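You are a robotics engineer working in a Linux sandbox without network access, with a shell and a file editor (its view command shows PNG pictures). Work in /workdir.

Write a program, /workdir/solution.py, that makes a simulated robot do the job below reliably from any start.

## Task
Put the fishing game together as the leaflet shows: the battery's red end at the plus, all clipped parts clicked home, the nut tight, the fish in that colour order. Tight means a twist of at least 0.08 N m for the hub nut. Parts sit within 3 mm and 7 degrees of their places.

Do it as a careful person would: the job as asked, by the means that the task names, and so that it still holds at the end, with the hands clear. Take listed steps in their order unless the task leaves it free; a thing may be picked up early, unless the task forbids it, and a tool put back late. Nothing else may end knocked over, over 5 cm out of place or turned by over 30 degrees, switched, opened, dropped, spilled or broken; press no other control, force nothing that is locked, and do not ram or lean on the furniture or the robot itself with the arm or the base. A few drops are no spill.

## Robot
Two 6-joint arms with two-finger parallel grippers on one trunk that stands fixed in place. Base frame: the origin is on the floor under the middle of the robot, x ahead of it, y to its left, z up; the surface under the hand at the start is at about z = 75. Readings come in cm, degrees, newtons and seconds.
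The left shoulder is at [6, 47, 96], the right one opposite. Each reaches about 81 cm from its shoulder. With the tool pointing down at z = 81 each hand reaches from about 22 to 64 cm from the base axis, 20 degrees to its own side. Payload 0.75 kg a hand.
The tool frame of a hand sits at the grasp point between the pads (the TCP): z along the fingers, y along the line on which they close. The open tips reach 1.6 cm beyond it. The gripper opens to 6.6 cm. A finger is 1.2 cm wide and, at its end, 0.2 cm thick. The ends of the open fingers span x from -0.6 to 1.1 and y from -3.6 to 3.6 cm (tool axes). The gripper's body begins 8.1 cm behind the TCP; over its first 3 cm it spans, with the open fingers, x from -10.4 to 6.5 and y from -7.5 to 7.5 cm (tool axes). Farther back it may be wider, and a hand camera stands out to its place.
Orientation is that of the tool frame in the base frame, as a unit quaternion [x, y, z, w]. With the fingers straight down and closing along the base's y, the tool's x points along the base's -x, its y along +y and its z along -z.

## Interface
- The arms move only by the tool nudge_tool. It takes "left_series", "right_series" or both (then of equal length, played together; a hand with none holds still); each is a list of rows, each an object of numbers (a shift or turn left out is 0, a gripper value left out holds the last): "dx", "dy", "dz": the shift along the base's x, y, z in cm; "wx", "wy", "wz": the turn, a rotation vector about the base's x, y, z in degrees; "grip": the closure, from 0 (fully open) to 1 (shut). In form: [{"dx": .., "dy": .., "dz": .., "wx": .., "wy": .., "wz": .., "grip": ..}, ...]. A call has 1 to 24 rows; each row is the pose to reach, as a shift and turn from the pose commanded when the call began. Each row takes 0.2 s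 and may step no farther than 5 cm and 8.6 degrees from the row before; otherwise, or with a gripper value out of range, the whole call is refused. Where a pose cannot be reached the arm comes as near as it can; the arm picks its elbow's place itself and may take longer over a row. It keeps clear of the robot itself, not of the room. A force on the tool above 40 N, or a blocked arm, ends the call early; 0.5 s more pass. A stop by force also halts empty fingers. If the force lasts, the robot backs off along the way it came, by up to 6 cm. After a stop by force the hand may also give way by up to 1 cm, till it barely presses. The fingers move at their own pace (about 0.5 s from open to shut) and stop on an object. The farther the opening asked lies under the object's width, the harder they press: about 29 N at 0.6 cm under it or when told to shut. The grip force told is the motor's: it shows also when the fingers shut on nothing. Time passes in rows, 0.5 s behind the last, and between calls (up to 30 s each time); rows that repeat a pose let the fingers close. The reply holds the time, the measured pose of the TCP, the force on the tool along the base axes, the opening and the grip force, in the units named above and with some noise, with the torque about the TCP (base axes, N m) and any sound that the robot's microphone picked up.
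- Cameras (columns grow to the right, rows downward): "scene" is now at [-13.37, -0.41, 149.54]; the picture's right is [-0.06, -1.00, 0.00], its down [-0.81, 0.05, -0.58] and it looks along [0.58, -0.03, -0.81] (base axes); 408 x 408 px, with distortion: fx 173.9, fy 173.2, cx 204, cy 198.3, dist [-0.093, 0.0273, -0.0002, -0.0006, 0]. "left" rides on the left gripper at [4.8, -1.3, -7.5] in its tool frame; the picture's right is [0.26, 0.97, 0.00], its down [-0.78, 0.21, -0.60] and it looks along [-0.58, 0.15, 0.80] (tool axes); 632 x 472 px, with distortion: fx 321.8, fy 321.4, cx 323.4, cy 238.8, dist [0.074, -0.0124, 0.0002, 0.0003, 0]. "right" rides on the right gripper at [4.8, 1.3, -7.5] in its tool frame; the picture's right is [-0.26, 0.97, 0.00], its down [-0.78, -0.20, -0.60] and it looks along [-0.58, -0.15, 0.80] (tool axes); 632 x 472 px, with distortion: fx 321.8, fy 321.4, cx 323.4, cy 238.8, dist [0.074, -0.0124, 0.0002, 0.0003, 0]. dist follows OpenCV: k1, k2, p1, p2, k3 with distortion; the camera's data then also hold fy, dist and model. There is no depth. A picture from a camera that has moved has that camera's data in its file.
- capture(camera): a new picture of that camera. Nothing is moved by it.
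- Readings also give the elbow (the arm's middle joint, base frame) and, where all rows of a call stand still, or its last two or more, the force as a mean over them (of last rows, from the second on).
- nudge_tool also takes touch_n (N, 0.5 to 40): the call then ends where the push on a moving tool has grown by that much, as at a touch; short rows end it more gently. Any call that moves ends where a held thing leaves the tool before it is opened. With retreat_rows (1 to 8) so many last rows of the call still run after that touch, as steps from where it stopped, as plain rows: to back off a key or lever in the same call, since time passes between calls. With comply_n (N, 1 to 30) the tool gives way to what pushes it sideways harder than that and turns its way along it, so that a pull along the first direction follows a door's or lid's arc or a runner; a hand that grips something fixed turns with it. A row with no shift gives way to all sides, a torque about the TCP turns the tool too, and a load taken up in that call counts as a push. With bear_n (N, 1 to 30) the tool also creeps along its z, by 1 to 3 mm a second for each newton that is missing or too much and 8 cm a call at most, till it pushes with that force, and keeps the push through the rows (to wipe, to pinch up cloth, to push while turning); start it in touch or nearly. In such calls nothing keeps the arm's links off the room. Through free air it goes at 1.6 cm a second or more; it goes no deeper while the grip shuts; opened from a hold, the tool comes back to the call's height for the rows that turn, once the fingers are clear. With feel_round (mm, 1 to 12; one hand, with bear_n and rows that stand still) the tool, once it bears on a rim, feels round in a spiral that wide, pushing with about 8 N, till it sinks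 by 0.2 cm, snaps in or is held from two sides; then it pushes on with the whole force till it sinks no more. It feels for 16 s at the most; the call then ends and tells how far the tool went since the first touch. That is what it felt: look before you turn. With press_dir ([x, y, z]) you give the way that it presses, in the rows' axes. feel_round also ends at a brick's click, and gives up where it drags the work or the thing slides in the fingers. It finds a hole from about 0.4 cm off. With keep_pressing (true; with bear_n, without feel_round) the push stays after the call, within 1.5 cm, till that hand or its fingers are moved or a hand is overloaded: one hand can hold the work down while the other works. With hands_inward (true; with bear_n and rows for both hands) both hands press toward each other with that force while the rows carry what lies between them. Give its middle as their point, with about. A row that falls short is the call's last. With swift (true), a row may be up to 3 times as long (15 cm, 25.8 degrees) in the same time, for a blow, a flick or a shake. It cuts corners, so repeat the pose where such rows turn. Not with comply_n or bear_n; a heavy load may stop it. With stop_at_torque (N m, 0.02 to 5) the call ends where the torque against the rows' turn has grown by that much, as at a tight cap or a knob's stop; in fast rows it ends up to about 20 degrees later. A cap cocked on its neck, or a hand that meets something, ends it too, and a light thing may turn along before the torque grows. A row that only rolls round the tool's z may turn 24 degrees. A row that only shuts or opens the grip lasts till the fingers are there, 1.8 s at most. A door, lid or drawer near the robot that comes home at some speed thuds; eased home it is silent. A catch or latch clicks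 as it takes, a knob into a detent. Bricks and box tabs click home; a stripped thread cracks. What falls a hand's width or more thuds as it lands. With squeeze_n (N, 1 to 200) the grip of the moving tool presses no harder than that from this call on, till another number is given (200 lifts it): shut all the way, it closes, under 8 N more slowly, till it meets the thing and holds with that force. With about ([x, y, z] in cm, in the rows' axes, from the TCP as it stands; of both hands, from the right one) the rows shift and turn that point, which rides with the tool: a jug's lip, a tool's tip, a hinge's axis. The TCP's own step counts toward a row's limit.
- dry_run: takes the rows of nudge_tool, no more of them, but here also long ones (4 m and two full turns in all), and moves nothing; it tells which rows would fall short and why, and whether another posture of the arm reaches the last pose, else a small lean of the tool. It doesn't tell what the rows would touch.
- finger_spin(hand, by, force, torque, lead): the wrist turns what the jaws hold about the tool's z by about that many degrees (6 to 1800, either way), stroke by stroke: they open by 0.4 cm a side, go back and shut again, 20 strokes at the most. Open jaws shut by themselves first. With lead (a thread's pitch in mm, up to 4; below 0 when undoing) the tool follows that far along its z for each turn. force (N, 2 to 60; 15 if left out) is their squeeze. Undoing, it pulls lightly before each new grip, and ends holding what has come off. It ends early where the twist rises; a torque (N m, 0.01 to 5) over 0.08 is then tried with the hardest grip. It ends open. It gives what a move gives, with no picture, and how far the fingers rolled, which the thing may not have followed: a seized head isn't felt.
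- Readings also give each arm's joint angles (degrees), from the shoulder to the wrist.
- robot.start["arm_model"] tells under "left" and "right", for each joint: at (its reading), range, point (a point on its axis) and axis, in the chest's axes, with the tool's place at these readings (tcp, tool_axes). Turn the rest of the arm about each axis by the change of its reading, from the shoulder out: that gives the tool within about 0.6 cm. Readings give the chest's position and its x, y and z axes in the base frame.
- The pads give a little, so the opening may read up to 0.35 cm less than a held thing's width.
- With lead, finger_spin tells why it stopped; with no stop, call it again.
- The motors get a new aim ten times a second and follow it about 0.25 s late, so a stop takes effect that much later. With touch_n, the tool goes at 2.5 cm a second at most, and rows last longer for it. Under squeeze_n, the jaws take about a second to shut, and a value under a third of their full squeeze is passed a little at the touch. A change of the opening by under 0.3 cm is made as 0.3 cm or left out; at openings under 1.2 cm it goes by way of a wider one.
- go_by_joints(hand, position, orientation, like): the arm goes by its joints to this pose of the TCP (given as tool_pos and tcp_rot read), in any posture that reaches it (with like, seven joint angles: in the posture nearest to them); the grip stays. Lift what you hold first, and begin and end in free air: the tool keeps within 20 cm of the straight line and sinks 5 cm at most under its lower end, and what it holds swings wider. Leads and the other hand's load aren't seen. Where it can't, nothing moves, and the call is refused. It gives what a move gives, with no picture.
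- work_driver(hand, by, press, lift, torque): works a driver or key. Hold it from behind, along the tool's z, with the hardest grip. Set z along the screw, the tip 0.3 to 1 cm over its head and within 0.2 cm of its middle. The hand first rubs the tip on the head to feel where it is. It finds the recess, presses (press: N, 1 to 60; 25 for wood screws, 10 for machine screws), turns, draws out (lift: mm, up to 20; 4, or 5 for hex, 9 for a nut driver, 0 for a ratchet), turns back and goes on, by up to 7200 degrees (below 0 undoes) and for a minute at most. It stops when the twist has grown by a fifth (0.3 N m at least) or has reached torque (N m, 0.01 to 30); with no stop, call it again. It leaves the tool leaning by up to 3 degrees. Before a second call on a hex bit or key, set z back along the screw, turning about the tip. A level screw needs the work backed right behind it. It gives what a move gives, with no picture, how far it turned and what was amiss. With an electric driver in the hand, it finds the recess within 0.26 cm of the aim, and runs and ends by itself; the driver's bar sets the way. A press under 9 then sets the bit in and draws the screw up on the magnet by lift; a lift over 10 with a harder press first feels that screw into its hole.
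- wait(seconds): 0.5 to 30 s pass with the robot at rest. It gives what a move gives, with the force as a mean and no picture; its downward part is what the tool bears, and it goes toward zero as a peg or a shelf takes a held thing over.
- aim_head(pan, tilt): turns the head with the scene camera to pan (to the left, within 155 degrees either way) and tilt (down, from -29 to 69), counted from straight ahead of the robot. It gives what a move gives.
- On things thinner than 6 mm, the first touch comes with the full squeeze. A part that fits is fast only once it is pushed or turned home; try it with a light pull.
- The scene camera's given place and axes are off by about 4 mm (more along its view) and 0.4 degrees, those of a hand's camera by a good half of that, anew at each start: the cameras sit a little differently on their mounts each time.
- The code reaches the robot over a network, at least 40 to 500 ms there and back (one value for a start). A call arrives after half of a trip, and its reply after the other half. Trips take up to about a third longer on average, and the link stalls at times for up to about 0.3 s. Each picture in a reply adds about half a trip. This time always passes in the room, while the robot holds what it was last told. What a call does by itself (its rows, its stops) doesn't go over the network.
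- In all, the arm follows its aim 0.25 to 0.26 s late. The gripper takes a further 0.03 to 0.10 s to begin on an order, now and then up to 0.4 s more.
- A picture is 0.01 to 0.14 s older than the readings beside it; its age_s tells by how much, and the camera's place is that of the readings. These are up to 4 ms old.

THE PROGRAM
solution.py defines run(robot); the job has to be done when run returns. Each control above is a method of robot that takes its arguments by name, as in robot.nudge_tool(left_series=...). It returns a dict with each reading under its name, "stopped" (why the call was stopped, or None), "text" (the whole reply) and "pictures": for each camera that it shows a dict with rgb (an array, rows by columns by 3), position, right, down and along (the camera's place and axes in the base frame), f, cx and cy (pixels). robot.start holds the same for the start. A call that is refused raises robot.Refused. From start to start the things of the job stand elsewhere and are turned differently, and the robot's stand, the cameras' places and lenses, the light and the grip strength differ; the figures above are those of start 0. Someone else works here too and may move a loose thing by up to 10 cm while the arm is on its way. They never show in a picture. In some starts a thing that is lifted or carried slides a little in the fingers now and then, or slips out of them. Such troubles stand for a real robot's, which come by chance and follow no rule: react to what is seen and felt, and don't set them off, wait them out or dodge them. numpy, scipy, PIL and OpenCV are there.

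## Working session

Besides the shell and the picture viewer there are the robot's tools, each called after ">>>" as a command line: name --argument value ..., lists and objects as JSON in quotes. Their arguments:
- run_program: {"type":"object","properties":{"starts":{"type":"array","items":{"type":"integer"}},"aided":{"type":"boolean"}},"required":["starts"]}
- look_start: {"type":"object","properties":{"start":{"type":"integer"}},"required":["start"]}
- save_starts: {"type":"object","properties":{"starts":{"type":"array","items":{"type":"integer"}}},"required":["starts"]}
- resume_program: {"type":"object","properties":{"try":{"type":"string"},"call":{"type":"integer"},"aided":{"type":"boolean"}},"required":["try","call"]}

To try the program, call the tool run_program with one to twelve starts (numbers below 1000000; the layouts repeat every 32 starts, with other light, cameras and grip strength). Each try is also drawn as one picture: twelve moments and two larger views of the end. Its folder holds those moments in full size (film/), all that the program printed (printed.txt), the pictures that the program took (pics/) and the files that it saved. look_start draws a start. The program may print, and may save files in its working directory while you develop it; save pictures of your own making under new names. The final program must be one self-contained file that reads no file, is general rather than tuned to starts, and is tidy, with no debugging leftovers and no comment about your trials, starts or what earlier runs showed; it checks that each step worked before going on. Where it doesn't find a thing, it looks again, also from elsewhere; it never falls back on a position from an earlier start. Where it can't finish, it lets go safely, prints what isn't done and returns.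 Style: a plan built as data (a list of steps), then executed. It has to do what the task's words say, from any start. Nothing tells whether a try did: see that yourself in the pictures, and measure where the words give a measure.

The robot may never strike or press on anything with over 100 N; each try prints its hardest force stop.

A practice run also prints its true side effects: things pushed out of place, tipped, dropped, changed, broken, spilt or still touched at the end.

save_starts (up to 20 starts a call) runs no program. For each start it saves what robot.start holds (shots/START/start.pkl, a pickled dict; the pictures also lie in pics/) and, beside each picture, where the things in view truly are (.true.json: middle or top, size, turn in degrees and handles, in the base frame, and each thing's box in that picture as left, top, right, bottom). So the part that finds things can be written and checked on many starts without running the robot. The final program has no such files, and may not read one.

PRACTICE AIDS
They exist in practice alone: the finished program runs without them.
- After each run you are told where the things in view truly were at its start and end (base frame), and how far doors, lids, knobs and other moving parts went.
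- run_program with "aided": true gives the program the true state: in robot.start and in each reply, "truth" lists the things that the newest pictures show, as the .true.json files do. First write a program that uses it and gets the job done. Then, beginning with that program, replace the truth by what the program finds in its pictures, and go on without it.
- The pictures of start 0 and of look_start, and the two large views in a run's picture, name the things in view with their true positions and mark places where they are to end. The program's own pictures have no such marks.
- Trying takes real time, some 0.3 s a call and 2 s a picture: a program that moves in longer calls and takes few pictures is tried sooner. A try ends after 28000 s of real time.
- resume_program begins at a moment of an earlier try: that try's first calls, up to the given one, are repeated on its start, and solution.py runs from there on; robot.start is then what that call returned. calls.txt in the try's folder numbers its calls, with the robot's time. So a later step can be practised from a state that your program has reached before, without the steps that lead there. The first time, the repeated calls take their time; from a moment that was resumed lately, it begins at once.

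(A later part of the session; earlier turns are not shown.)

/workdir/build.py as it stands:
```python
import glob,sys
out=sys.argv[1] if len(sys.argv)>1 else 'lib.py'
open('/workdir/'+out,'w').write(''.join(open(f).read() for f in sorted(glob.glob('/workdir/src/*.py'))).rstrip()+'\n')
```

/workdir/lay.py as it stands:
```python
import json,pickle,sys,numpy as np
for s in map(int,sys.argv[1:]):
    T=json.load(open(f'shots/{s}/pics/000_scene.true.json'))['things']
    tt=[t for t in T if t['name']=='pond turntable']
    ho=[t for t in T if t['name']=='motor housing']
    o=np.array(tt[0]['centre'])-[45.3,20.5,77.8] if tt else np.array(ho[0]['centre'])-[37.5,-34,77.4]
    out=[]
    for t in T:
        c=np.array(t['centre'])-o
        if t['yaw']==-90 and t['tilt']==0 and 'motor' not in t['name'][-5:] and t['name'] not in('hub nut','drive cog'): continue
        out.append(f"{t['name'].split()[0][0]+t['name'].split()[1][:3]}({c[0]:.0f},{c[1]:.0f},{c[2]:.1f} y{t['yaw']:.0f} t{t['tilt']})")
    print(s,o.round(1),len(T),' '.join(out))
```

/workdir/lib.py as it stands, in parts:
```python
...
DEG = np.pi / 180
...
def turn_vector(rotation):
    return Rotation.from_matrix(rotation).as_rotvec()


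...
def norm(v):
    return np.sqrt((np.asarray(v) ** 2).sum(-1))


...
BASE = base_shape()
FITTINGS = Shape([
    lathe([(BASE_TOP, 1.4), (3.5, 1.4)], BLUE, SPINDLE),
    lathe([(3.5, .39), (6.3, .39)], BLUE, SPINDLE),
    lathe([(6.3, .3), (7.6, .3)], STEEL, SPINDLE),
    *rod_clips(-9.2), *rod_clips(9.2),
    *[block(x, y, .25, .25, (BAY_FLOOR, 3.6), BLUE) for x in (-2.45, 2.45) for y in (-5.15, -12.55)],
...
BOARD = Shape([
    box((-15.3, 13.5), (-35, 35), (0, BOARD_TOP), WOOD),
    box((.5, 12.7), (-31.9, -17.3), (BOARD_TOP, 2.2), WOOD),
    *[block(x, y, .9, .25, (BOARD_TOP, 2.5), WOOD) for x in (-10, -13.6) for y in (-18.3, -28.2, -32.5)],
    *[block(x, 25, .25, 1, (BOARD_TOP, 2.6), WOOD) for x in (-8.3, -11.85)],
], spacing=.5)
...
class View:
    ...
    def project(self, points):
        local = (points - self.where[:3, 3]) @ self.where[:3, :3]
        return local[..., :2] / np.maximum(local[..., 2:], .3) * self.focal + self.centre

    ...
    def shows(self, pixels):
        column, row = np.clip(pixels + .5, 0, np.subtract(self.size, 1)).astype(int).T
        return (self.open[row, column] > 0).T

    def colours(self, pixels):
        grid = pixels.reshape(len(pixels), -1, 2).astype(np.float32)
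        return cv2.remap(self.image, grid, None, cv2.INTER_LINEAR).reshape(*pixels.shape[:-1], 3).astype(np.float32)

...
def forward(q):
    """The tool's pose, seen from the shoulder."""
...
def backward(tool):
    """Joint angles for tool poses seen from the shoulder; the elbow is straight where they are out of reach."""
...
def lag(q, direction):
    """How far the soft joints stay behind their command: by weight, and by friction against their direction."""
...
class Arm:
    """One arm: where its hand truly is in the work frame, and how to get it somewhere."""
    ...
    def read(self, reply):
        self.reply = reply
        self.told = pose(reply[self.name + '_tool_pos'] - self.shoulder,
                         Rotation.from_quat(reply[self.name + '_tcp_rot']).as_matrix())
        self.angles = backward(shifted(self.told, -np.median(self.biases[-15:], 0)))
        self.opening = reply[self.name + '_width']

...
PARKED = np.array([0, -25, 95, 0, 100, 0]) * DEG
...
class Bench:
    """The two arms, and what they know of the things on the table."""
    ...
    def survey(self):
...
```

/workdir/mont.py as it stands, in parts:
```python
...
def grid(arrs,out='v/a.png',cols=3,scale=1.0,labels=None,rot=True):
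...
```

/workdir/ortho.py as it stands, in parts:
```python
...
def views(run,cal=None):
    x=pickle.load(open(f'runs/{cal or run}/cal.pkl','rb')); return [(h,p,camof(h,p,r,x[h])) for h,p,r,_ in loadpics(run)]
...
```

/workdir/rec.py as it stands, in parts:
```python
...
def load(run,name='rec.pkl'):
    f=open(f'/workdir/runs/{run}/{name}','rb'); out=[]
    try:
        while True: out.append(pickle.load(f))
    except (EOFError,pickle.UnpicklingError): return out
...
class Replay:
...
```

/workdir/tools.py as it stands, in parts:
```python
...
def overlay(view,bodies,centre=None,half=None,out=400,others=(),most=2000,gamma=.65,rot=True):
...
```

View /workdir/start0/pics/000_scene.png

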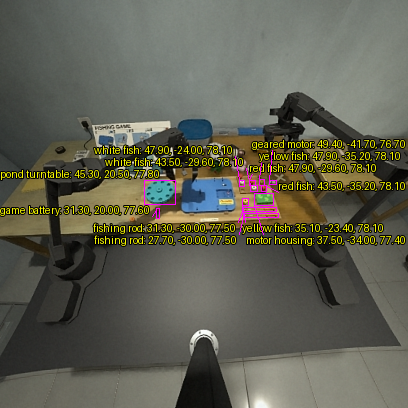

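```bash
cd /workdir && for s in 1 2 4 5 10 18; do echo == $s; awk '{printf "%s%s:%s ", substr($1,1,1),$2,$3} END{print ""}' runs/013_start$s/log.txt | cut -c1-400; tail -3 runs/013_start$s/log.txt; done; ls runs/013_start1; python3 lay.py $(seq 0 21); cat mont.py
```

```text
== 1
r0:0.71 r1:0.59 r2:0.52 r3:0.7 r4:0.51 r5:0.42 r6:0.59 r7:0.66 r8:0.57 r9:0.37 r10:0.02 r10:0.5 r11:0.2 r12:0.0 l0:0.66 l1:0.71 l2:0.78 l3:0.68 l4:0.69 l5:0.74 l6:0.48 l7:0.75 l8:0.64 l9:0.58 l10:0.19 l10:0.6 l11:0.0 r[:0.002 l[-0.:0.016 
left 11 0.0 [0. 0. 0. 0. 0. 0.]
right [ 0.002 -0.004 -0.001 -0.075 -0.006  0.084 -1.034 -0.179 -0.025 -0.008  0.     0.023  0.089  0.036 -0.151  0.003  0.003  0.003]
left [-0.     0.016 -0.016  0.021 -0.015  0.009 -1.695 -0.619 -0.417 -0.001 -0.013 -0.004  0.133  0.165  0.03  -0.002 -0.    -0.   ]
== 2
r0:0.73 r1:0.63 r2:0.57 r3:0.73 r4:0.37 r5:0.62 r6:0.66 r7:0.68 r8:0.62 r9:0.43 r10:0.0 r10:0.55 r11:0.42 r12:0.0 l0:0.72 l1:0.79 l2:0.75 l3:0.73 l4:0.7 l5:0.72 l6:0.56 l7:0.8 l8:0.73 l9:0.6 l10:0.49 l11:0.65 l12:0.0 r[-0.:-0.002 l[-0.001:0.009 
left 12 0.0 [0. 0. 0. 0. 0. 0.]
right [-0.    -0.002  0.011  0.014 -0.015  0.006 -0.217 -0.116  0.161 -0.007 -0.006 -0.002 -0.007  0.101 -0.486 -0.002 -0.002 -0.002]
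left [-0.001  0.009 -0.011  0.058  0.042 -0.026  0.052 -0.444 -0.127 -0.003 -0.001 -0.011  0.192 -0.017  0.072  0.001  0.002  0.001]
== 4
r0:0.69 r1:0.7 r2:0.57 r3:0.76 r4:0.46 r5:0.63 r6:0.65 r7:0.71 r8:0.69 r9:0.48 r10:0.0 r10:0.62 r11:0.41 r12:0.0 l0:0.64 l1:0.71 l2:0.72 l3:0.64 l4:0.69 l5:0.71 l6:0.58 l7:0.76 l8:0.67 l9:0.58 l10:0.38 l11:0.56 l12:0.0 r[:0. l[-0.001:-0.001 
left 12 0.0 [0. 0. 0. 0. 0. 0.]
right [ 0.     0.013  0.    -0.005  0.017 -0.007 -0.362  0.398  0.141 -0.001 -0.012  0.004  0.116  0.06  -0.247 -0.003 -0.    -0.   ]
left [-0.001 -0.001  0.003  0.028 -0.003 -0.042 -0.821  0.366 -0.074  0.001 -0.004 -0.007 -0.219 -0.371  0.122  0.002 -0.    -0.   ]
== 5
r0:0.73 r1:0.64 r2:0.56 r3:0.68 r4:0.49 r5:0.56 r6:0.56 r7:0.65 r8:0.61 r9:0.39 r10:0.0 r10:0.56 r11:0.33 r12:0.0 l0:0.73 l1:0.72 l2:0.74 l3:0.67 l4:0.69 l5:0.72 l6:0.65 l7:0.73 l8:0.64 l9:0.54 l10:0.38 l11:0.6 l12:0.0 r[:0.001 l[-0.001:-0.008 
left 12 0.0 [0. 0. 0. 0. 0. 0.]
right [ 0.001 -0.015  0.    -0.02   0.018 -0.028 -0.048  0.592 -0.073 -0.006  0.011  0.005 -0.044 -0.134  0.059 -0.002  0.003  0.002]
left [-0.001 -0.008  0.003  0.026  0.006 -0.029 -0.219  0.31  -0.002  0.003  0.005 -0.006  0.238  0.132 -0.094 -0.001 -0.002 -0.002]
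== 10
r0:0.68 r1:0.65 r2:0.68 r3:0.64 r4:0.56 r5:0.65 r6:0.5 r7:0.68 r8:0.73 r9:0.43 r10:0.0 r10:0.62 r11:0.31 r12:0.0 l0:0.77 l1:0.76 l2:0.76 l3:0.66 l4:0.73 l5:0.55 l6:0.48 l7:0.65 l8:0.76 l9:0.48 l10:0.4 l11:0.57 l12:0.06 r[-0.:-0.008 l[:0. 
left 12 0.06 [-0.     0.003 -0.002 -0.     0.     0.   ]
right [-0.    -0.008 -0.004  0.008 -0.014  0.062  0.292 -0.506 -0.004 -0.003  0.008 -0.001  0.072  0.156  0.639 -0.003 -0.     0.   ]
left [ 0.    -0.004  0.001 -0.011  0.003  0.025  0.744 -0.308 -0.084 -0.006  0.005  0.002 -0.022 -0.056 -0.103 -0.    -0.    -0.   ]
== 18
r0:0.51 r1:0.58 r2:0.61 r3:0.61 r4:0.51 r5:0.41 r6:0.57 r7:0.61 r8:0.57 r9:0.35 r10:0.0 r10:0.48 r11:0.13 r11:0.0 l0:0.74 l1:0.71 l2:0.76 l3:0.64 l4:0.66 l5:0.73 l6:0.4 l7:0.71 l8:0.63 l9:0.55 l10:0.42 l11:0.58 l12:0.0 r[-0.001:-0.007 l[-0.001:-0.007 
left 12 0.0 [0. 0. 0. 0. 0. 0.]
right [-0.001 -0.007  0.002  0.03  -0.004 -0.014 -1.409 -0.127  0.019 -0.002  0.002 -0.007  0.003 -0.086  0.206  0.002  0.001  0.001]
left [-0.001 -0.007 -0.001  0.052  0.008 -0.045 -1.551 -0.291 -0.425  0.001 -0.002 -0.011  0.031 -0.159  0.141 -0.003 -0.003 -0.002]
calls.txt
film
film.png
log.txt
pics
printed.txt
rec.pkl
solution.py
0 [0. 0. 0.] 16 yfis(35,-23,78.1 y-68 t0) wfis(61,-31,76.7 y-10 t180) yfis(56,-38,76.7 y159 t0) gmot(49,-42,76.7 y105 t140) dcog(30,33,75.6 y120 t0)
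1 [ 0. 15.  0.] 16 rfis(43,-38,78.1 y-83 t0) yfis(52,-38,78.1 y-172 t0) gmot(38,-24,77.7 y-90 t0) dcog(30,24,77.0 y46 t0) hnut(25,9,76.1 y73 t36)
2 [10.  0.  0.] 16 rfis(58,-24,76.2 y-98 t88) yfis(58,-39,76.7 y-179 t0) gmot(28,-16,77.5 y65 t90) dcog(30,36,75.6 y23 t0) hnut(33,13,77.1 y-150 t0)
3 [15. -5.  0.] 16 yfis(38,-22,78.1 y-23 t0) yfis(54,-38,78.1 y29 t0) gmot(27,-18,77.5 y-155 t90) hnut(28,11,77.1 y-139 t0)
4 [10.  5.  0.] 16 yfis(48,-39,78.1 y-121 t0) yfis(58,-39,76.7 y110 t0) gmot(37,-25,77.5 y6 t90) hnut(25,11,76.1 y-150 t38)
5 [ 5. 10.  0.] 16 yfis(42,-22,78.1 y-153 t0) rfis(58,-23,76.2 y27 t88) yfis(57,-38,76.7 y-104 t0) gmot(38,-24,77.7 y-90 t0) hnut(25,6,76.3 y156 t56)
6 [0. 5. 0.] 16 yfis(50,-39,78.1 y-89 t0) gmot(38,-26,77.5 y54 t90) dcog(28,28,77.0 y-172 t0) hnut(30,12,77.1 y11 t0)
7 [10.  5.  0.] 16 yfis(43,-22,78.1 y70 t0) wfis(36,-26,78.1 y-170 t0) yfis(58,-36,76.2 y-83 t88) wfis(48,-21,78.1 y-5 t0) gmot(40,-43,77.0 y104 t22) dcog(30,34,75.6 y-153 t0) hnut(29,16,77.1 y-179 t0)
8 [10. 10.  0.] 16 rfis(39,-34,78.1 y156 t0) yfis(56,-38,76.7 y0 t0) gmot(28,-13,77.5 y-98 t90) dcog(36,32,75.6 y172 t0) mhou(43,-42,76.7 y-165 t14) hnut(27,11,77.1 y27 t0)
9 [5. 5. 0.] 16 gmot(37,-42,76.6 y-42 t109) dcog(30,24,77.0 y21 t0) hnut(33,16,77.1 y-53 t0)
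10 [-5.  0.  0.] 16 yfis(61,-37,76.7 y167 t180) gmot(48,-44,76.3 y178 t0) dcog(28,28,77.0 y-131 t0) hnut(34,13,77.1 y-124 t0)
11 [0. 0. 0.] 16 yfis(43,-21,78.1 y-26 t0) wfis(35,-27,78.1 y-4 t0) gmot(27,-3,77.5 y-132 t90) dcog(44,32,75.6 y-119 t0) hnut(26,6,77.1 y-152 t0)
12 [0. 0. 0.] 16 yfis(57,-38,76.7 y-134 t0) gmot(38,-24,77.7 y-90 t0) dcog(39,32,75.6 y168 t0) hnut(25,18,76.2 y-24 t54)
13 [ 2.  24.1  0. ] 16 ptur(45,20,77.8 y-1 t0) wfis(53,-38,78.1 y-130 t0) yfis(56,-48,76.7 y-80 t0) gmot(32,-52,76.1 y-17 t90) dcog(35,26,75.6 y-74 t0) hnut(30,3,77.1 y60 t0)
14 [5. 5. 0.] 16 yfis(57,-36,76.7 y177 t0) gmot(35,-24,77.5 y-86 t90) dcog(31,29,77.0 y82 t0) hnut(32,16,77.1 y-21 t0)
15 [ 0. -5.  0.] 16 yfis(64,-36,76.2 y-61 t78) gmot(47,-44,76.3 y172 t0) dcog(34,30,77.0 y112 t0) hnut(32,17,77.1 y86 t0)
16 [5. 5. 0.] 16 yfis(48,-38,78.1 y-98 t0) yfis(55,-38,78.1 y136 t0) gmot(28,1,77.5 y88 t90) dcog(29,24,77.0 y162 t0) mhou(39,-42,76.9 y-6 t17) hnut(25,16,76.3 y87 t61)
17 [10. 10.  0.] 16 yfis(42,-21,78.1 y-34 t0) yfis(48,-38,78.1 y95 t0) yfis(64,-36,76.2 y100 t78) gmot(38,-24,77.7 y-90 t0) dcog(28,26,77.0 y-100 t0) hnut(30,12,77.1 y-7 t0)
18 [-5. 10.  0.] 16 yfis(65,-35,76.2 y-85 t78) gmot(36,-25,77.5 y-106 t90) dcog(34,25,77.0 y-11 t0) hnut(27,6,77.1 y105 t0)
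19 [5. 5. 0.] 16 yfis(56,-37,76.7 y109 t0) gmot(26,-7,77.5 y138 t90) dcog(33,23,77.0 y-12 t0) hnut(27,11,77.1 y127 t0)
20 [ 0. 10.  0.] 16 gmot(38,-24,77.7 y-90 t0) dcog(46,34,75.8 y-173 t131) hnut(26,10,77.1 y-105 t0)
21 [5. 5. 0.] 16 yfis(41,-22,78.1 y152 t0) yfis(59,-38,76.7 y60 t0) gmot(28,-17,77.5 y79 t90) dcog(27,27,77.0 y-142 t0) hnut(27,12,77.1 y123 t0)
import sys
from PIL import Image
def mont(paths, out, cols=2, scale=1.0, crop=None):
    ims=[Image.open(p).convert('RGB') for p in paths]
    if crop: ims=[i.crop(crop) for i in ims]
    ims=[i.resize((int(i.width*scale),int(i.height*scale)),Image.LANCZOS) for i in ims]
    w=max(i.width for i in ims);h=max(i.height for i in ims)
    rows=(len(ims)+cols-1)//cols
    M=Image.new('RGB',(w*cols,h*rows))
    for k,i in enumerate(ims): M.paste(i,((k%cols)*w,(k//cols)*h))
    M.save(out)
import pickle, numpy as np
from PIL import ImageDraw
def loadpics(run):
    L=pickle.load(open(f'runs/{run}/log.pkl','rb')); out=[]; last=L[0][2]
    for n,k,r in L:
        if 'left_tool_pos' in r: last=r
        if n=='capture': out.append((k['camera'],r['pictures'][k['camera']],last,r))
    return out
def grid(arrs,out='v/a.png',cols=3,scale=1.0,labels=None,rot=True):
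    ims=[Image.fromarray(np.ascontiguousarray(a[::-1,::-1] if rot else a)) for a in arrs]
    ims=[i.resize((int(i.width*scale),int(i.height*scale)),Image.LANCZOS) for i in ims]
    w=max(i.width for i in ims);h=max(i.height for i in ims)
    M=Image.new('RGB',(w*cols,h*((len(ims)+cols-1)//cols)))
    for k,i in enumerate(ims):
        if labels is not None: ImageDraw.Draw(i).text((3,3),str(labels[k]),fill=(255,255,0))
        M.paste(i,((k%cols)*w,(k//cols)*h))
    M.save(out)
def plot(series,size=(400,300),line=False,title=''):
    import cv2
    im=np.full((size[1],size[0],3),255,np.uint8); X=np.concatenate([s[0] for s in series]); Y=np.concatenate([s[1] for s in series])
    x0,x1,y0,y1=X.min(),X.max()+1e-9,Y.min(),Y.max()+1e-9
    f=lambda x,y:(int(30+(x-x0)/(x1-x0)*(size[0]-40)),int(size[1]-20-(y-y0)/(y1-y0)*(size[1]-40)))
    cv2.line(im,f(x0,0),f(x1,0),(200,)*3); cv2.line(im,f(0,y0),f(0,y1),(200,)*3)
    for s,c in zip(series,[(200,0,0),(0,150,0),(0,0,220),(200,120,0),(150,0,150),(0,0,0)]*3):
        P=[f(a,b) for a,b in zip(*s)]
        for p in P: cv2.circle(im,p,1,c,-1)
        if line: cv2.polylines(im,[np.array(P)],False,c)
    cv2.putText(im,f'{title} x[{x0:.2f},{x1:.2f}] y[{y0:.2f},{y1:.2f}]',(3,12),0,.4,(0,0,0)); return im
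```

```bash
cd /workdir && cat > cache.py <<'EOF'
from tools import *
import rec,glob
lib.LOG=open('/dev/null','w')
rows=[]
orig=Arm.follow
def follow(s,path,*a,**k):
    q0=s.angles.copy(); r=orig(s,path,*a,**k); rows.append((s.side,path[-1],s.angles.copy(),s.aim.copy(),s.direction.copy(),path[-1]-path[-3] if len(path)>2 else path[-1]-q0)); return r
Arm.follow=follow
def truth_of(L):
    T={}
    for n,k,r in L:
        for t in r.get('truth',[]) or []:
            T[(t['name'],tuple(t['centre']))]=t
    return list(T.values())
for d in sorted(glob.glob('runs/013_start*')):
    run=d.split('/')[1]; R=rec.Replay(run); b=Bench(R); b.survey(); T=truth_of(R.L)
    base=[t for t in T if t['name']=='game base']
    print(run,len(T),base[:1])
    for a in b.arms: a.robot=None; a.reply=None
    b.robot=None
    for v in b.views: v.image=cv2.imencode('.png',v.image)[1]; v.open=cv2.imencode('.png',v.open)[1]
    b.ground=None; b.fixed=None
    pickle.dump((b,T,R.start['pictures']['scene']),open(f'v/S{run.split("start")[1]}.pkl','wb'))
pickle.dump(rows,open('v/lagrows.pkl','wb'))
EOF
python3 build.py && python3 cache.py
```

```text
013_start1 19 [{'name': 'game base', 'centre': [41.3, 10.0, 79.5], 'size': [27.0, 20.8, 6.2], 'yaw': -90.0, 'tilt': 0, 'foot_top_z': [76.4, 82.6]}]
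013_start10 16 []
013_start13 16 []
013_start15 16 []
013_start16 16 []
013_start18 17 []
013_start2 25 [{'name': 'game base', 'centre': [51.3, -5.0, 79.5], 'size': [27.0, 20.8, 6.2], 'yaw': -90.0, 'tilt': 0, 'foot_top_z': [76.4, 82.6]}]
013_start20 17 []
013_start4 19 [{'name': 'game base', 'centre': [51.3, 0.0, 79.5], 'size': [27.0, 20.8, 6.2], 'yaw': -90.0, 'tilt': 0, 'foot_top_z': [76.4, 82.6]}]
013_start5 19 [{'name': 'game base', 'centre': [46.3, 5.0, 79.5], 'size': [27.0, 20.8, 6.2], 'yaw': -90.0, 'tilt': 0, 'foot_top_z': [76.4, 82.6]}]
013_start7 17 []
013_start8 17 []
```

```bash
cd /workdir && cat >> tools.py <<'EOF'
OFFS={0:(0,0),11:(0,0),12:(0,0),1:(0,15),13:(0,15),2:(10,0),3:(15,-5),4:(10,5),7:(10,5),5:(5,10),6:(0,5),8:(10,10),17:(10,10),9:(5,5),14:(5,5),16:(5,5),19:(5,5),21:(5,5),10:(-5,0),15:(0,-5),18:(-5,10),20:(0,10)}
def origin(s): return np.array([41.3+OFFS[s%32][0],-5+OFFS[s%32][1],75])
def survey(s):
    b,T,scene=pickle.load(open(f'/workdir/v/S{s}.pkl','rb'))
    for v in b.views: v.image=cv2.imdecode(v.image,1); v.open=cv2.imdecode(v.open,0)
    b.fixed=[(BOARD,np.eye(4)),(BASE,np.eye(4)),(FITTINGS,np.eye(4))]
    for t in T: t['p']=np.array(t['centre'])-origin(s)
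    return b,T,scene
SURVEYS=[1,2,4,5,7,8,10,13,15,16,18,20]
EOF
cat > t7.py <<'EOF'
from tools import *
rows=pickle.load(open('v/lagrows.pkl','rb'))
side,want,got,aim,dr,last=map(np.array,zip(*rows))
e=(got-want)/DEG
print('rms deg',e.std(0),'mean',e.mean(0))
d=forward(got)[:,:3,3]-forward(want)[:,:3,3]; print('pos',d.mean(0),d.std(0),np.percentile(norm(d),[50,90,99]))
for j in range(6):
    print(j,[(s,round(e[dr[:,j]==s,j].mean(),2),round(e[dr[:,j]==s,j].std(),2)) for s in (-1,1)])
b,T,sc=survey(2)
for t in T: print(t['name'],t['p'].round(1),t['size'],t['yaw'],t['tilt'])
EOF
python3 t7.py
```

```text
rms deg [0.172 0.341 0.587 0.37  0.413 0.408] mean [ 0.009  0.191  0.095  0.053 -0.184 -0.028]
pos [ 0.012  0.034 -0.217] [0.084 0.092 0.177] [0.24  0.47  0.707]
0 [(-1, np.float64(0.08), np.float64(0.17)), (1, np.float64(-0.06), np.float64(0.15))]
1 [(-1, np.float64(0.12), np.float64(0.28)), (1, np.float64(0.29), np.float64(0.4))]
2 [(-1, np.float64(0.12), np.float64(0.73)), (1, np.float64(0.07), np.float64(0.44))]
3 [(-1, np.float64(0.11), np.float64(0.35)), (1, np.float64(-0.02), np.float64(0.39))]
4 [(-1, np.float64(-0.25), np.float64(0.38)), (1, np.float64(-0.12), np.float64(0.43))]
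5 [(-1, np.float64(0.01), np.float64(0.4)), (1, np.float64(-0.07), np.float64(0.41))]
pond turntable [ 4.  25.5  2.8] [15.8, 15.8, 2.8] -90.0 0
red fish [  6.6 -24.6   3.1] [2.6, 2.6, 3.4] -90.0 0
yellow fish [  2.2 -19.    3.1] [2.6, 2.6, 3.4] -90.0 0
white fish [ 11.  -24.6   3.1] [2.6, 2.6, 3.4] -90.0 0
red fish [  2.2 -30.2   3.1] [2.6, 2.6, 3.4] -90.0 0
yellow fish [  6.6 -30.2   3.1] [2.6, 2.6, 3.4] -90.0 0
white fish [  2.2 -24.6   3.1] [2.6, 2.6, 3.4] -90.0 0
red fish [ 16.7 -19.2   1.2] [2.6, 2.6, 3.4] -98.0 88
yellow fish [ 16.9 -33.8   1.7] [2.6, 2.6, 3.4] -179.0 0
white fish [  6.6 -19.    3.1] [2.6, 2.6, 3.4] -90.0 0
game battery [-10.   25.    2.6] [1.4, 5.0, 1.4] -90.0 0
geared motor [-13.2 -11.5   2.5] [4.0, 2.2, 2.7] 65.0 90
drive cog [-11.1  40.7   0.6] [2.3, 2.3, 1.2] 23.0 0
motor housing [ -3.8 -29.    2.4] [8.5, 5.9, 2.0] -90.0 0
hub nut [-8.  18.4  2.1] [2.6, 2.6, 1.4] -150.0 0
fishing rod [-10.  -25.    2.5] [17.2, 1.2, 1.2] -90.0 0
fishing rod [-13.6 -25.    2.5] [17.2, 1.2, 1.2] -90.0 0
game base [0.  0.  4.5] [27.0, 20.8, 6.2] -90.0 0
fishing game job board [-0.8  0.   1.3] [71.0, 29.0, 2.6] -90.0 0
artificial plant [22.  -6.6  3.1] [11.4, 7.5, 11.4] -129.0 88Traceback (most recent call last):
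  File "/workdir/t7.py", line 10, in <module>
    for t in T: print(t['name'],t['p'].round(1),t['size'],t['yaw'],t['tilt'])
                                                ~^^^^^^^^
KeyError: 'size'
```

```bash
cd /workdir && cat > t7.py <<'EOF'
from tools import *
rows=pickle.load(open('v/lagrows.pkl','rb'))
side,want,got,aim,dr,last=map(np.array,zip(*rows))
n=len(rows)//12; print(len(rows))
# split per start
cuts=[0]+[i for i in range(1,len(rows)) if side[i]==1 and abs(want[i]-PARKED).max()<1e-6 and side[i-1]==1 and abs(want[i-1]-PARKED).max()<1e-6]+[len(rows)]
print(cuts)
e=(aim-got)/DEG; W=-lag(want,np.zeros((len(want),6)))/DEG; F=(lag(want,np.ones((len(want),6)))/DEG+W)
for a,b in zip(cuts,cuts[1:]):
  for sd in (-1,1):
    m=np.zeros(len(rows),bool); m[a:b]=True; m&=side==sd; s=''
    for j in range(6):
        k=m&(abs(last[:,j])>.3*DEG)
        A=np.c_[(F*dr)[k,j],-W[k,j] if j in(1,2,3,4) else np.ones(k.sum())]; c=np.linalg.lstsq(A,e[k,j],rcond=None)[0]
        s+=f' | {c[0]:.2f} {c[1]:.2f} r{(e[k,j]-A@c).std():.2f}'
    print(sd,s)
EOF
python3 t7.py
```

```text
360
[0, 30, 60, 90, 120, 150, 180, 210, 240, 270, 300, 330, 360]
-1  | 1.30 -0.05 r0.10 | 0.98 1.16 r0.23 | 1.34 1.36 r0.47 | 2.28 1.10 r0.30 | 1.08 -0.43 r0.25 | 1.14 -0.16 r0.33
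1  | 1.41 -0.02 r0.14 | 0.99 1.10 r0.15 | 1.20 1.37 r0.17 | 3.25 -0.40 r0.29 | 0.66 1.55 r0.23 | 0.73 0.14 r0.31
-1  | 1.35 0.12 r0.14 | 0.95 1.20 r0.13 | 1.01 1.09 r0.22 | -1.43 2.49 r0.51 | 0.80 0.98 r0.19 | 1.96 0.33 r0.41
1  | 1.09 0.07 r0.10 | 1.18 1.05 r0.25 | 1.87 1.58 r0.46 | 2.54 0.80 r0.39 | 1.46 -1.33 r0.36 | 0.71 0.18 r0.46
-1  | 0.73 -0.06 r0.11 | 0.82 1.08 r0.24 | 1.18 1.53 r0.47 | 0.71 1.36 r0.18 | 1.73 0.70 r0.28 | 1.21 -0.01 r0.26
1  | 1.31 0.09 r0.11 | 1.05 1.17 r0.16 | 1.10 1.27 r0.19 | 2.70 -0.22 r0.39 | 1.00 1.40 r0.15 | 1.14 0.23 r0.40
-1  | 1.35 -0.02 r0.07 | 1.03 1.08 r0.19 | 1.44 1.48 r0.25 | 2.66 0.57 r0.31 | -0.18 1.26 r0.24 | 0.83 -0.17 r0.34
1  | 1.21 0.07 r0.13 | 0.89 0.94 r0.24 | 1.21 1.68 r0.59 | 0.46 2.16 r0.28 | 0.51 -0.82 r0.43 | 0.98 0.14 r0.39
-1  | 1.43 -0.16 r0.30 | 0.78 1.58 r0.28 | 0.01 -0.33 r0.49 | 1.75 0.96 r0.39 | -1.99 0.94 r0.35 | 1.27 -0.46 r0.43
1  | 1.35 -0.04 r0.17 | 0.83 1.10 r0.26 | 0.15 1.07 r0.34 | 1.67 1.94 r0.28 | -1.44 2.21 r0.34 | 1.57 0.01 r0.29
-1  | 1.44 -0.01 r0.15 | 0.93 1.34 r0.28 | 0.75 0.69 r0.48 | 0.53 2.27 r0.35 | 0.90 0.08 r0.34 | 1.05 -0.04 r0.36
1  | 1.12 -0.03 r0.17 | 1.03 1.21 r0.16 | 1.05 1.26 r0.19 | 2.88 0.18 r0.34 | -0.20 1.30 r0.22 | 0.94 0.14 r0.45
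-1  | 1.41 -0.06 r0.08 | 0.89 1.17 r0.31 | 0.89 1.21 r0.58 | 1.14 1.45 r0.23 | 0.52 0.50 r0.34 | 0.90 -0.17 r0.27
1  | 1.18 0.02 r0.10 | 0.93 1.09 r0.13 | 1.16 1.47 r0.21 | 1.35 2.00 r0.24 | 1.06 -1.84 r0.27 | 0.86 0.14 r0.34
-1  | 0.99 0.02 r0.09 | 0.80 1.51 r0.18 | 0.42 -0.05 r0.31 | 1.78 1.55 r0.29 | 0.17 0.34 r0.27 | 1.05 -0.07 r0.24
1  | 1.28 0.07 r0.11 | 0.94 1.15 r0.17 | 1.05 1.37 r0.26 | 1.98 2.13 r0.44 | 0.66 1.69 r0.21 | 0.88 0.24 r0.42
-1  | 1.14 -0.10 r0.15 | 0.96 1.25 r0.26 | 0.89 0.94 r0.44 | 1.95 2.13 r0.35 | 1.33 -0.73 r0.33 | 0.90 -0.22 r0.37
1  | 0.94 0.07 r0.12 | 1.05 0.98 r0.16 | 2.01 1.98 r0.50 | 2.01 0.82 r0.28 | 1.88 0.31 r0.31 | 0.81 0.13 r0.35
-1  | 1.44 -0.07 r0.11 | 0.86 1.27 r0.30 | 1.10 0.85 r0.48 | 1.88 1.35 r0.41 | -0.63 -0.07 r0.33 | 0.88 -0.20 r0.44
1  | 1.26 0.03 r0.16 | 0.86 1.31 r0.21 | 0.74 0.76 r0.38 | 2.80 0.42 r0.32 | 0.34 -0.40 r0.26 | 1.24 0.14 r0.31
-1  | 1.08 0.00 r0.11 | 0.84 1.17 r0.33 | 1.22 1.12 r0.50 | 0.44 0.97 r0.40 | 1.28 1.27 r0.24 | 1.38 0.12 r0.39
1  | 1.25 0.05 r0.13 | 1.06 1.08 r0.32 | 1.81 1.56 r0.58 | 2.62 1.18 r0.29 | 2.52 -0.48 r0.40 | 0.76 0.17 r0.33
-1  | 1.34 -0.11 r0.13 | 0.96 1.40 r0.48 | 1.41 0.45 r0.92 | 1.84 1.06 r0.21 | 3.86 1.14 r0.50 | 1.32 -0.03 r0.22
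1  | 1.31 0.01 r0.14 | 0.87 1.16 r0.34 | 0.77 1.32 r0.60 | -0.13 2.50 r0.23 | 1.92 -0.21 r0.46 | 1.28 0.14 r0.25
```

```bash
cd /workdir && cat > t7.py <<'EOF'
from tools import *
rows=pickle.load(open('v/lagrows.pkl','rb'))
side,want,got,aim,dr,last=map(np.array,zip(*rows))
grp=np.arange(len(rows))//30*2+(side==1); G=grp.max()+1
W=-lag(want,np.zeros((len(want),6))); F=(lag(want,np.ones((len(want),6)))+W)
ok=abs(last)>.2*DEG
def aims(o):
    T=forward(aim); T[:,:3,3]+=o[grp,:3]; T[:,:3,:3]=Rotation.from_rotvec(o[grp,3:]).as_matrix()@T[:,:3,:3]; return backward(T)
def res(p):
    o=p[18:].reshape(G,6); e=aims(o)-got-(p[:6]*F*dr-p[6:12]*W+p[12:18]*DEG)
    return np.r_[(e*ok/DEG).ravel(),(o/[.5,.5,.5,.02,.02,.02]).ravel()*.1,(p[6:12]-1)*.01,p[12:18]*.3]
r=least_squares(res,np.r_[np.ones(12),np.zeros(6+6*G)],loss='soft_l1',f_scale=.2)
print(r.x[:18].reshape(3,6)); print(r.x[18:].reshape(G,6).std(0),r.x[18:].reshape(G,6).mean(0))
e=r.fun[:len(rows)*6].reshape(-1,6); print(np.sqrt((e**2).sum(0)/ok.sum(0)))
for g in range(0,G,3):
    m=grp==g; print(g,[(round((e[m,j]*dr[m,j]).sum()/ok[m,j].sum(),2)) for j in range(6)], e[m].std(0))
o=r.x[18:].reshape(G,6); p=r.x
pred=aims(o)-(p[:6]*F*dr-p[6:12]*W+p[12:18]*DEG); d=forward(pred)[:,:3,3]-forward(got)[:,:3,3]; print(d.std(0),np.percentile(norm(d),[50,90,99]))
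EOF
python3 t7.py | sed 's/np.float64//g'
```

```text
[[ 1.259  0.912  0.945  0.923  0.293  1.277]
 [ 1.     1.055  3.738  1.574  0.95   1.   ]
 [ 0.007 -0.185  1.889  0.063 -0.018  0.077]]
[0.06  0.05  0.065 0.002 0.002 0.002] [ 0.012  0.055 -0.031  0.002 -0.003 -0.001]
[0.144 0.243 0.42  0.266 0.324 0.253]
0 [(-0.01), (0.06), (0.2), (0.05), (0.06), (0.02)] [0.073 0.214 0.507 0.239 0.249 0.213]
3 [(-0.02), (0.1), (0.22), (-0.02), (-0.03), (-0.05)] [0.113 0.227 0.399 0.261 0.271 0.299]
6 [(0.04), (0.06), (0.09), (0.05), (-0.01), (-0.03)] [0.095 0.188 0.229 0.23  0.225 0.257]
9 [(0.01), (-0.05), (-0.28), (0.05), (-0.13), (0.12)] [0.173 0.257 0.459 0.237 0.342 0.283]
12 [(-0.04), (-0.02), (-0.01), (-0.02), (-0.01), (-0.09)] [0.08  0.17  0.263 0.18  0.251 0.198]
15 [(-0.0), (-0.04), (-0.09), (-0.02), (0.0), (0.01)] [0.101 0.147 0.212 0.234 0.208 0.258]
18 [(0.03), (-0.01), (0.12), (-0.02), (-0.12), (-0.04)] [0.098 0.317 0.429 0.279 0.357 0.249]
21 [(0.06), (0.03), (0.17), (0.04), (0.08), (-0.08)] [0.107 0.291 0.497 0.241 0.302 0.25 ]
[0.083 0.094 0.138] [0.133 0.26  0.534]
```

```bash
cd /workdir && cat > t7.py <<'EOF'
from tools import *
rows=pickle.load(open('v/lagrows.pkl','rb'))
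side,want,got,aim,dr,last=map(np.array,zip(*rows))
grp=np.arange(len(rows))//30*2+(side==1); G=grp.max()+1
W=-lag(want,np.zeros((len(want),6))); F=(lag(want,np.ones((len(want),6)))+W)
keep=abs(want-PARKED).max(1)>1e-6
def aims(o):
    T=forward(aim); T[:,:3,3]+=o[grp,:3]; T[:,:3,:3]=Rotation.from_rotvec(o[grp,3:]).as_matrix()@T[:,:3,:3]; return backward(T)
def res(p):
    o=p[18:].reshape(G,6); A=forward(aims(o)-(p[:6]*F*dr-p[6:12]*W+p[12:18]*DEG)); B=forward(got)
    e=np.c_[(A-B)[:,:3,3]/.1,turn_vector(A[:,:3,:3]@B[:,:3,:3].transpose(0,2,1))/(.3*DEG)][keep]
    return np.r_[e.ravel(),(o/[.1,.1,.1,.004,.004,.004]).ravel(),(p[:12]-1)*2,p[12:18]*10]
r=least_squares(res,np.r_[np.ones(12),np.zeros(6+6*G)],loss='soft_l1',f_scale=1)
print(r.x[:18].reshape(3,6)); print(r.x[18:].reshape(G,6).std(0),r.x[18:].reshape(G,6).mean(0))
e=r.fun[:keep.sum()*6].reshape(-1,6); print(e.std(0), np.percentile(norm(e[:,:3]),[50,90,99]))
EOF
python3 t7.py | sed 's/np.float64//g'
```

```text
[[ 1.184  0.82   0.849  0.901 -0.003  1.183]
 [ 1.     0.927  0.808  1.77   1.126  1.   ]
 [-0.002 -0.382  0.023 -0.018  0.009  0.042]]
[0.042 0.038 0.024 0.001 0.001 0.001] [-0.015  0.027 -0.037  0.    -0.001 -0.   ]
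[0.694 0.73  1.024 0.693 0.769 0.504] [1.014 1.994 4.062]
```

```bash
cd /workdir && tail -3 runs/013_start10/calls.txt | cut -c1-300; python3 - <<'EOF'
from tools import *
b,T,sc=survey(10)
for t in T: print(t['name'],t['p'].round(1),t.get('size'),t.get('yaw'),t.get('tilt'))
grid([overlay(b.views[i],[(BASE,np.eye(4)),(BOARD,np.eye(4))]) for i in (9,10,11,23,24,25)],'v/a.png',3,.8)
EOF
```

```text
55 108.7 s nudge_tool
56 109.0 s capture
57 111.9 s nudge_tool
pond turntable [ 4.  25.5  2.8] [15.8, 15.8, 2.8] -90.0 0
red fish [  6.6 -24.6   3.1] [2.6, 2.6, 3.4] -90.0 0
yellow fish [  2.2 -19.    3.1] [2.6, 2.6, 3.4] -90.0 0
white fish [ 11.  -24.6   3.1] [2.6, 2.6, 3.4] -90.0 0
red fish [  2.2 -30.2   3.1] [2.6, 2.6, 3.4] -90.0 0
yellow fish [  6.6 -30.2   3.1] [2.6, 2.6, 3.4] -90.0 0
white fish [  2.2 -24.6   3.1] [2.6, 2.6, 3.4] -90.0 0
red fish [ 11.  -19.    3.1] [2.6, 2.6, 3.4] -90.0 0
yellow fish [ 19.5 -32.2   1.7] [2.6, 2.6, 3.4] 167.0 180
white fish [  6.6 -19.    3.1] [2.6, 2.6, 3.4] -90.0 0
game battery [-10.   25.    2.6] [1.4, 5.0, 1.4] -90.0 0
geared motor [  7.2 -38.8   1.3] [4.0, 2.2, 2.7] 178.0 0
drive cog [-13.7  32.7   2. ] [2.3, 2.3, 1.2] -131.0 0
motor housing [ -3.8 -29.    2.4] [8.5, 5.9, 2.0] -90.0 0
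hub nut [-7.7 17.6  2.1] [2.6, 2.6, 1.4] -124.0 0
fishing rod [-10.  -25.    2.5] [17.2, 1.2, 1.2] -90.0 0
```

View /workdir/v/a.png

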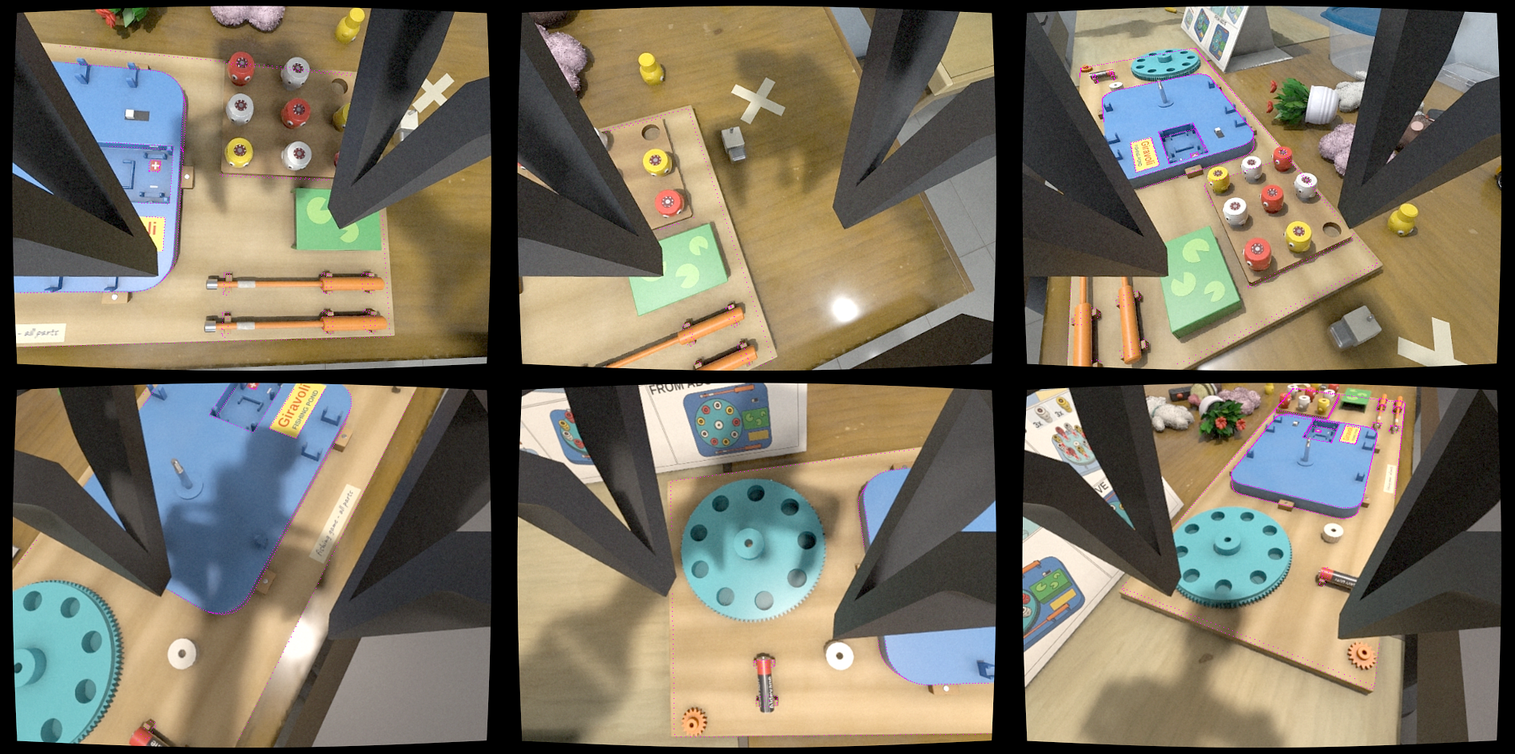

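```bash
cd /workdir && cat >> tools.py <<'EOF'
def ortho(views,x,y,z,hx,hy,res=.04,ruler=1):
    """median top view; image up = +x, left = +y"""
    xs=np.arange(x+hx,x-hx,-res); ys=np.arange(y+hy,y-hy,-res); P=np.stack(np.meshgrid(xs,ys,[z],indexing='ij'),-1)[:,:,0]; S=[]
    for v in views:
        u=v.project(P); m=v.shows(u)&(((P-v.where[:3,3])@v.where[:3,2])>3)
        if m.mean()<.05: continue
        c=v.colours(u); c[~m]=np.nan; S.append(c.astype(np.float16))
    import warnings; warnings.simplefilter('ignore')
    im=np.nan_to_num(np.nanmedian(np.array(S),0)).astype(np.uint8)
    for a in np.arange(np.ceil((x-hx)/ruler)*ruler,x+hx,ruler):
        r=int(round((x+hx-a)/res)); cv2.line(im,(0,r),(6,r),(255,0,255)); cv2.putText(im,f'{a:g}',(8,r+3),0,.3,(255,0,255))
        for b_ in np.arange(np.ceil((y-hy)/ruler)*ruler,y+hy,ruler): cv2.circle(im,(int(round((y+hy-b_)/res)),r),0,(255,0,255))
    for a in np.arange(np.ceil((y-hy)/ruler)*ruler,y+hy,ruler):
        c=int(round((y+hy-a)/res)); cv2.line(im,(c,0),(c,6),(255,0,255)); cv2.putText(im,f'{a:g}',(c-8,16),0,.3,(255,0,255))
    return im
EOF
python3 - <<'EOF'
from tools import *
V=[]
for s in (4,20,15): V+=survey(s)[0].views
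a=ortho(V,-1,0,2.2,17,38,.05,2)
cv2.imwrite('v/a.png',a[:,:,::-1])
EOF
```

```text
bash:  2965 Killed                     python3 - <<'EOF'
from tools import *
V=[]
for s in (4,20,15): V+=survey(s)[0].views
a=ortho(V,-1,0,2.2,17,38,.05,2)
cv2.imwrite('v/a.png',a[:,:,::-1])
EOF
```

View /workdir/v/a.png

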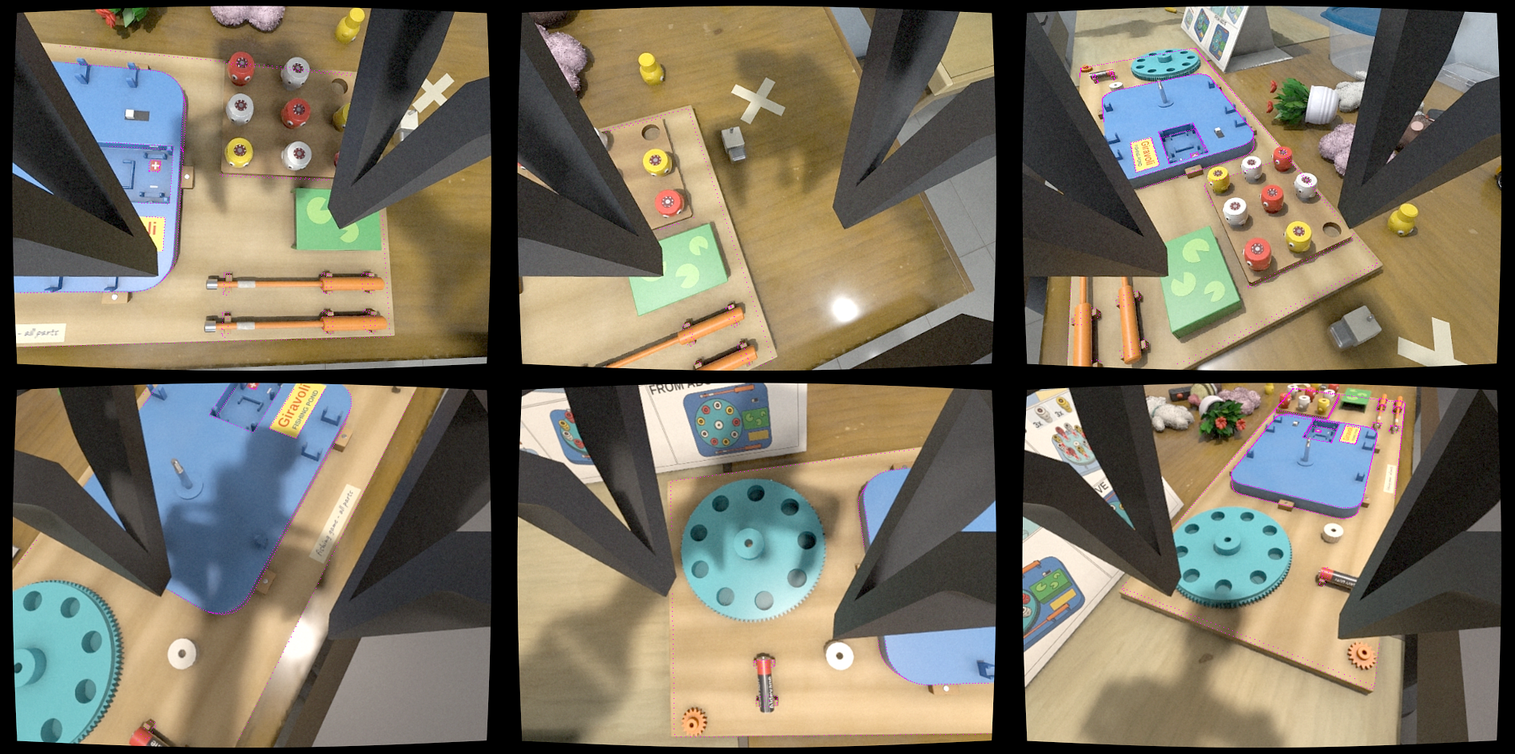

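```bash
cd /workdir && python3 - <<'EOF'
import re
s=open('tools.py').read()
old=s[s.index("    xs=np.arange(x+hx,x-hx,-res)"):s.index("    for a in np.arange(np.ceil((x-hx)/ruler)")]
new='''    xs=np.arange(x+hx,x-hx,-res); ys=np.arange(y+hy,y-hy,-res); out=[]
    for i in range(0,len(xs),40):
        P=np.stack(np.meshgrid(xs[i:i+40],ys,[z],indexing='ij'),-1)[:,:,0]; S=[np.full(P.shape,999,np.int16)]
        for v in views:
            u=v.project(P); m=v.shows(u)&(((P-v.where[:3,3])@v.where[:3,2])>3)
            if not m.any(): continue
            c=v.colours(u).astype(np.int16); c[~m]=999; S.append(c)
        S=np.sort(np.array(S),0); n=(S<999).sum(0); out.append(np.take_along_axis(S,(n//2)[None],0)[0])
    im=np.ascontiguousarray(np.concatenate(out).clip(0,255).astype(np.uint8))
'''
open('tools.py','w').write(s.replace(old,new))
EOF
python3 - <<'EOF'
from tools import *
V=[]
for s in (4,20): V+=survey(s)[0].views
a=ortho(V,-1,0,2.2,17,38,.05,2)
cv2.imwrite('v/a.png',a[:,:,::-1])
EOF
```

```text
(no output)
```

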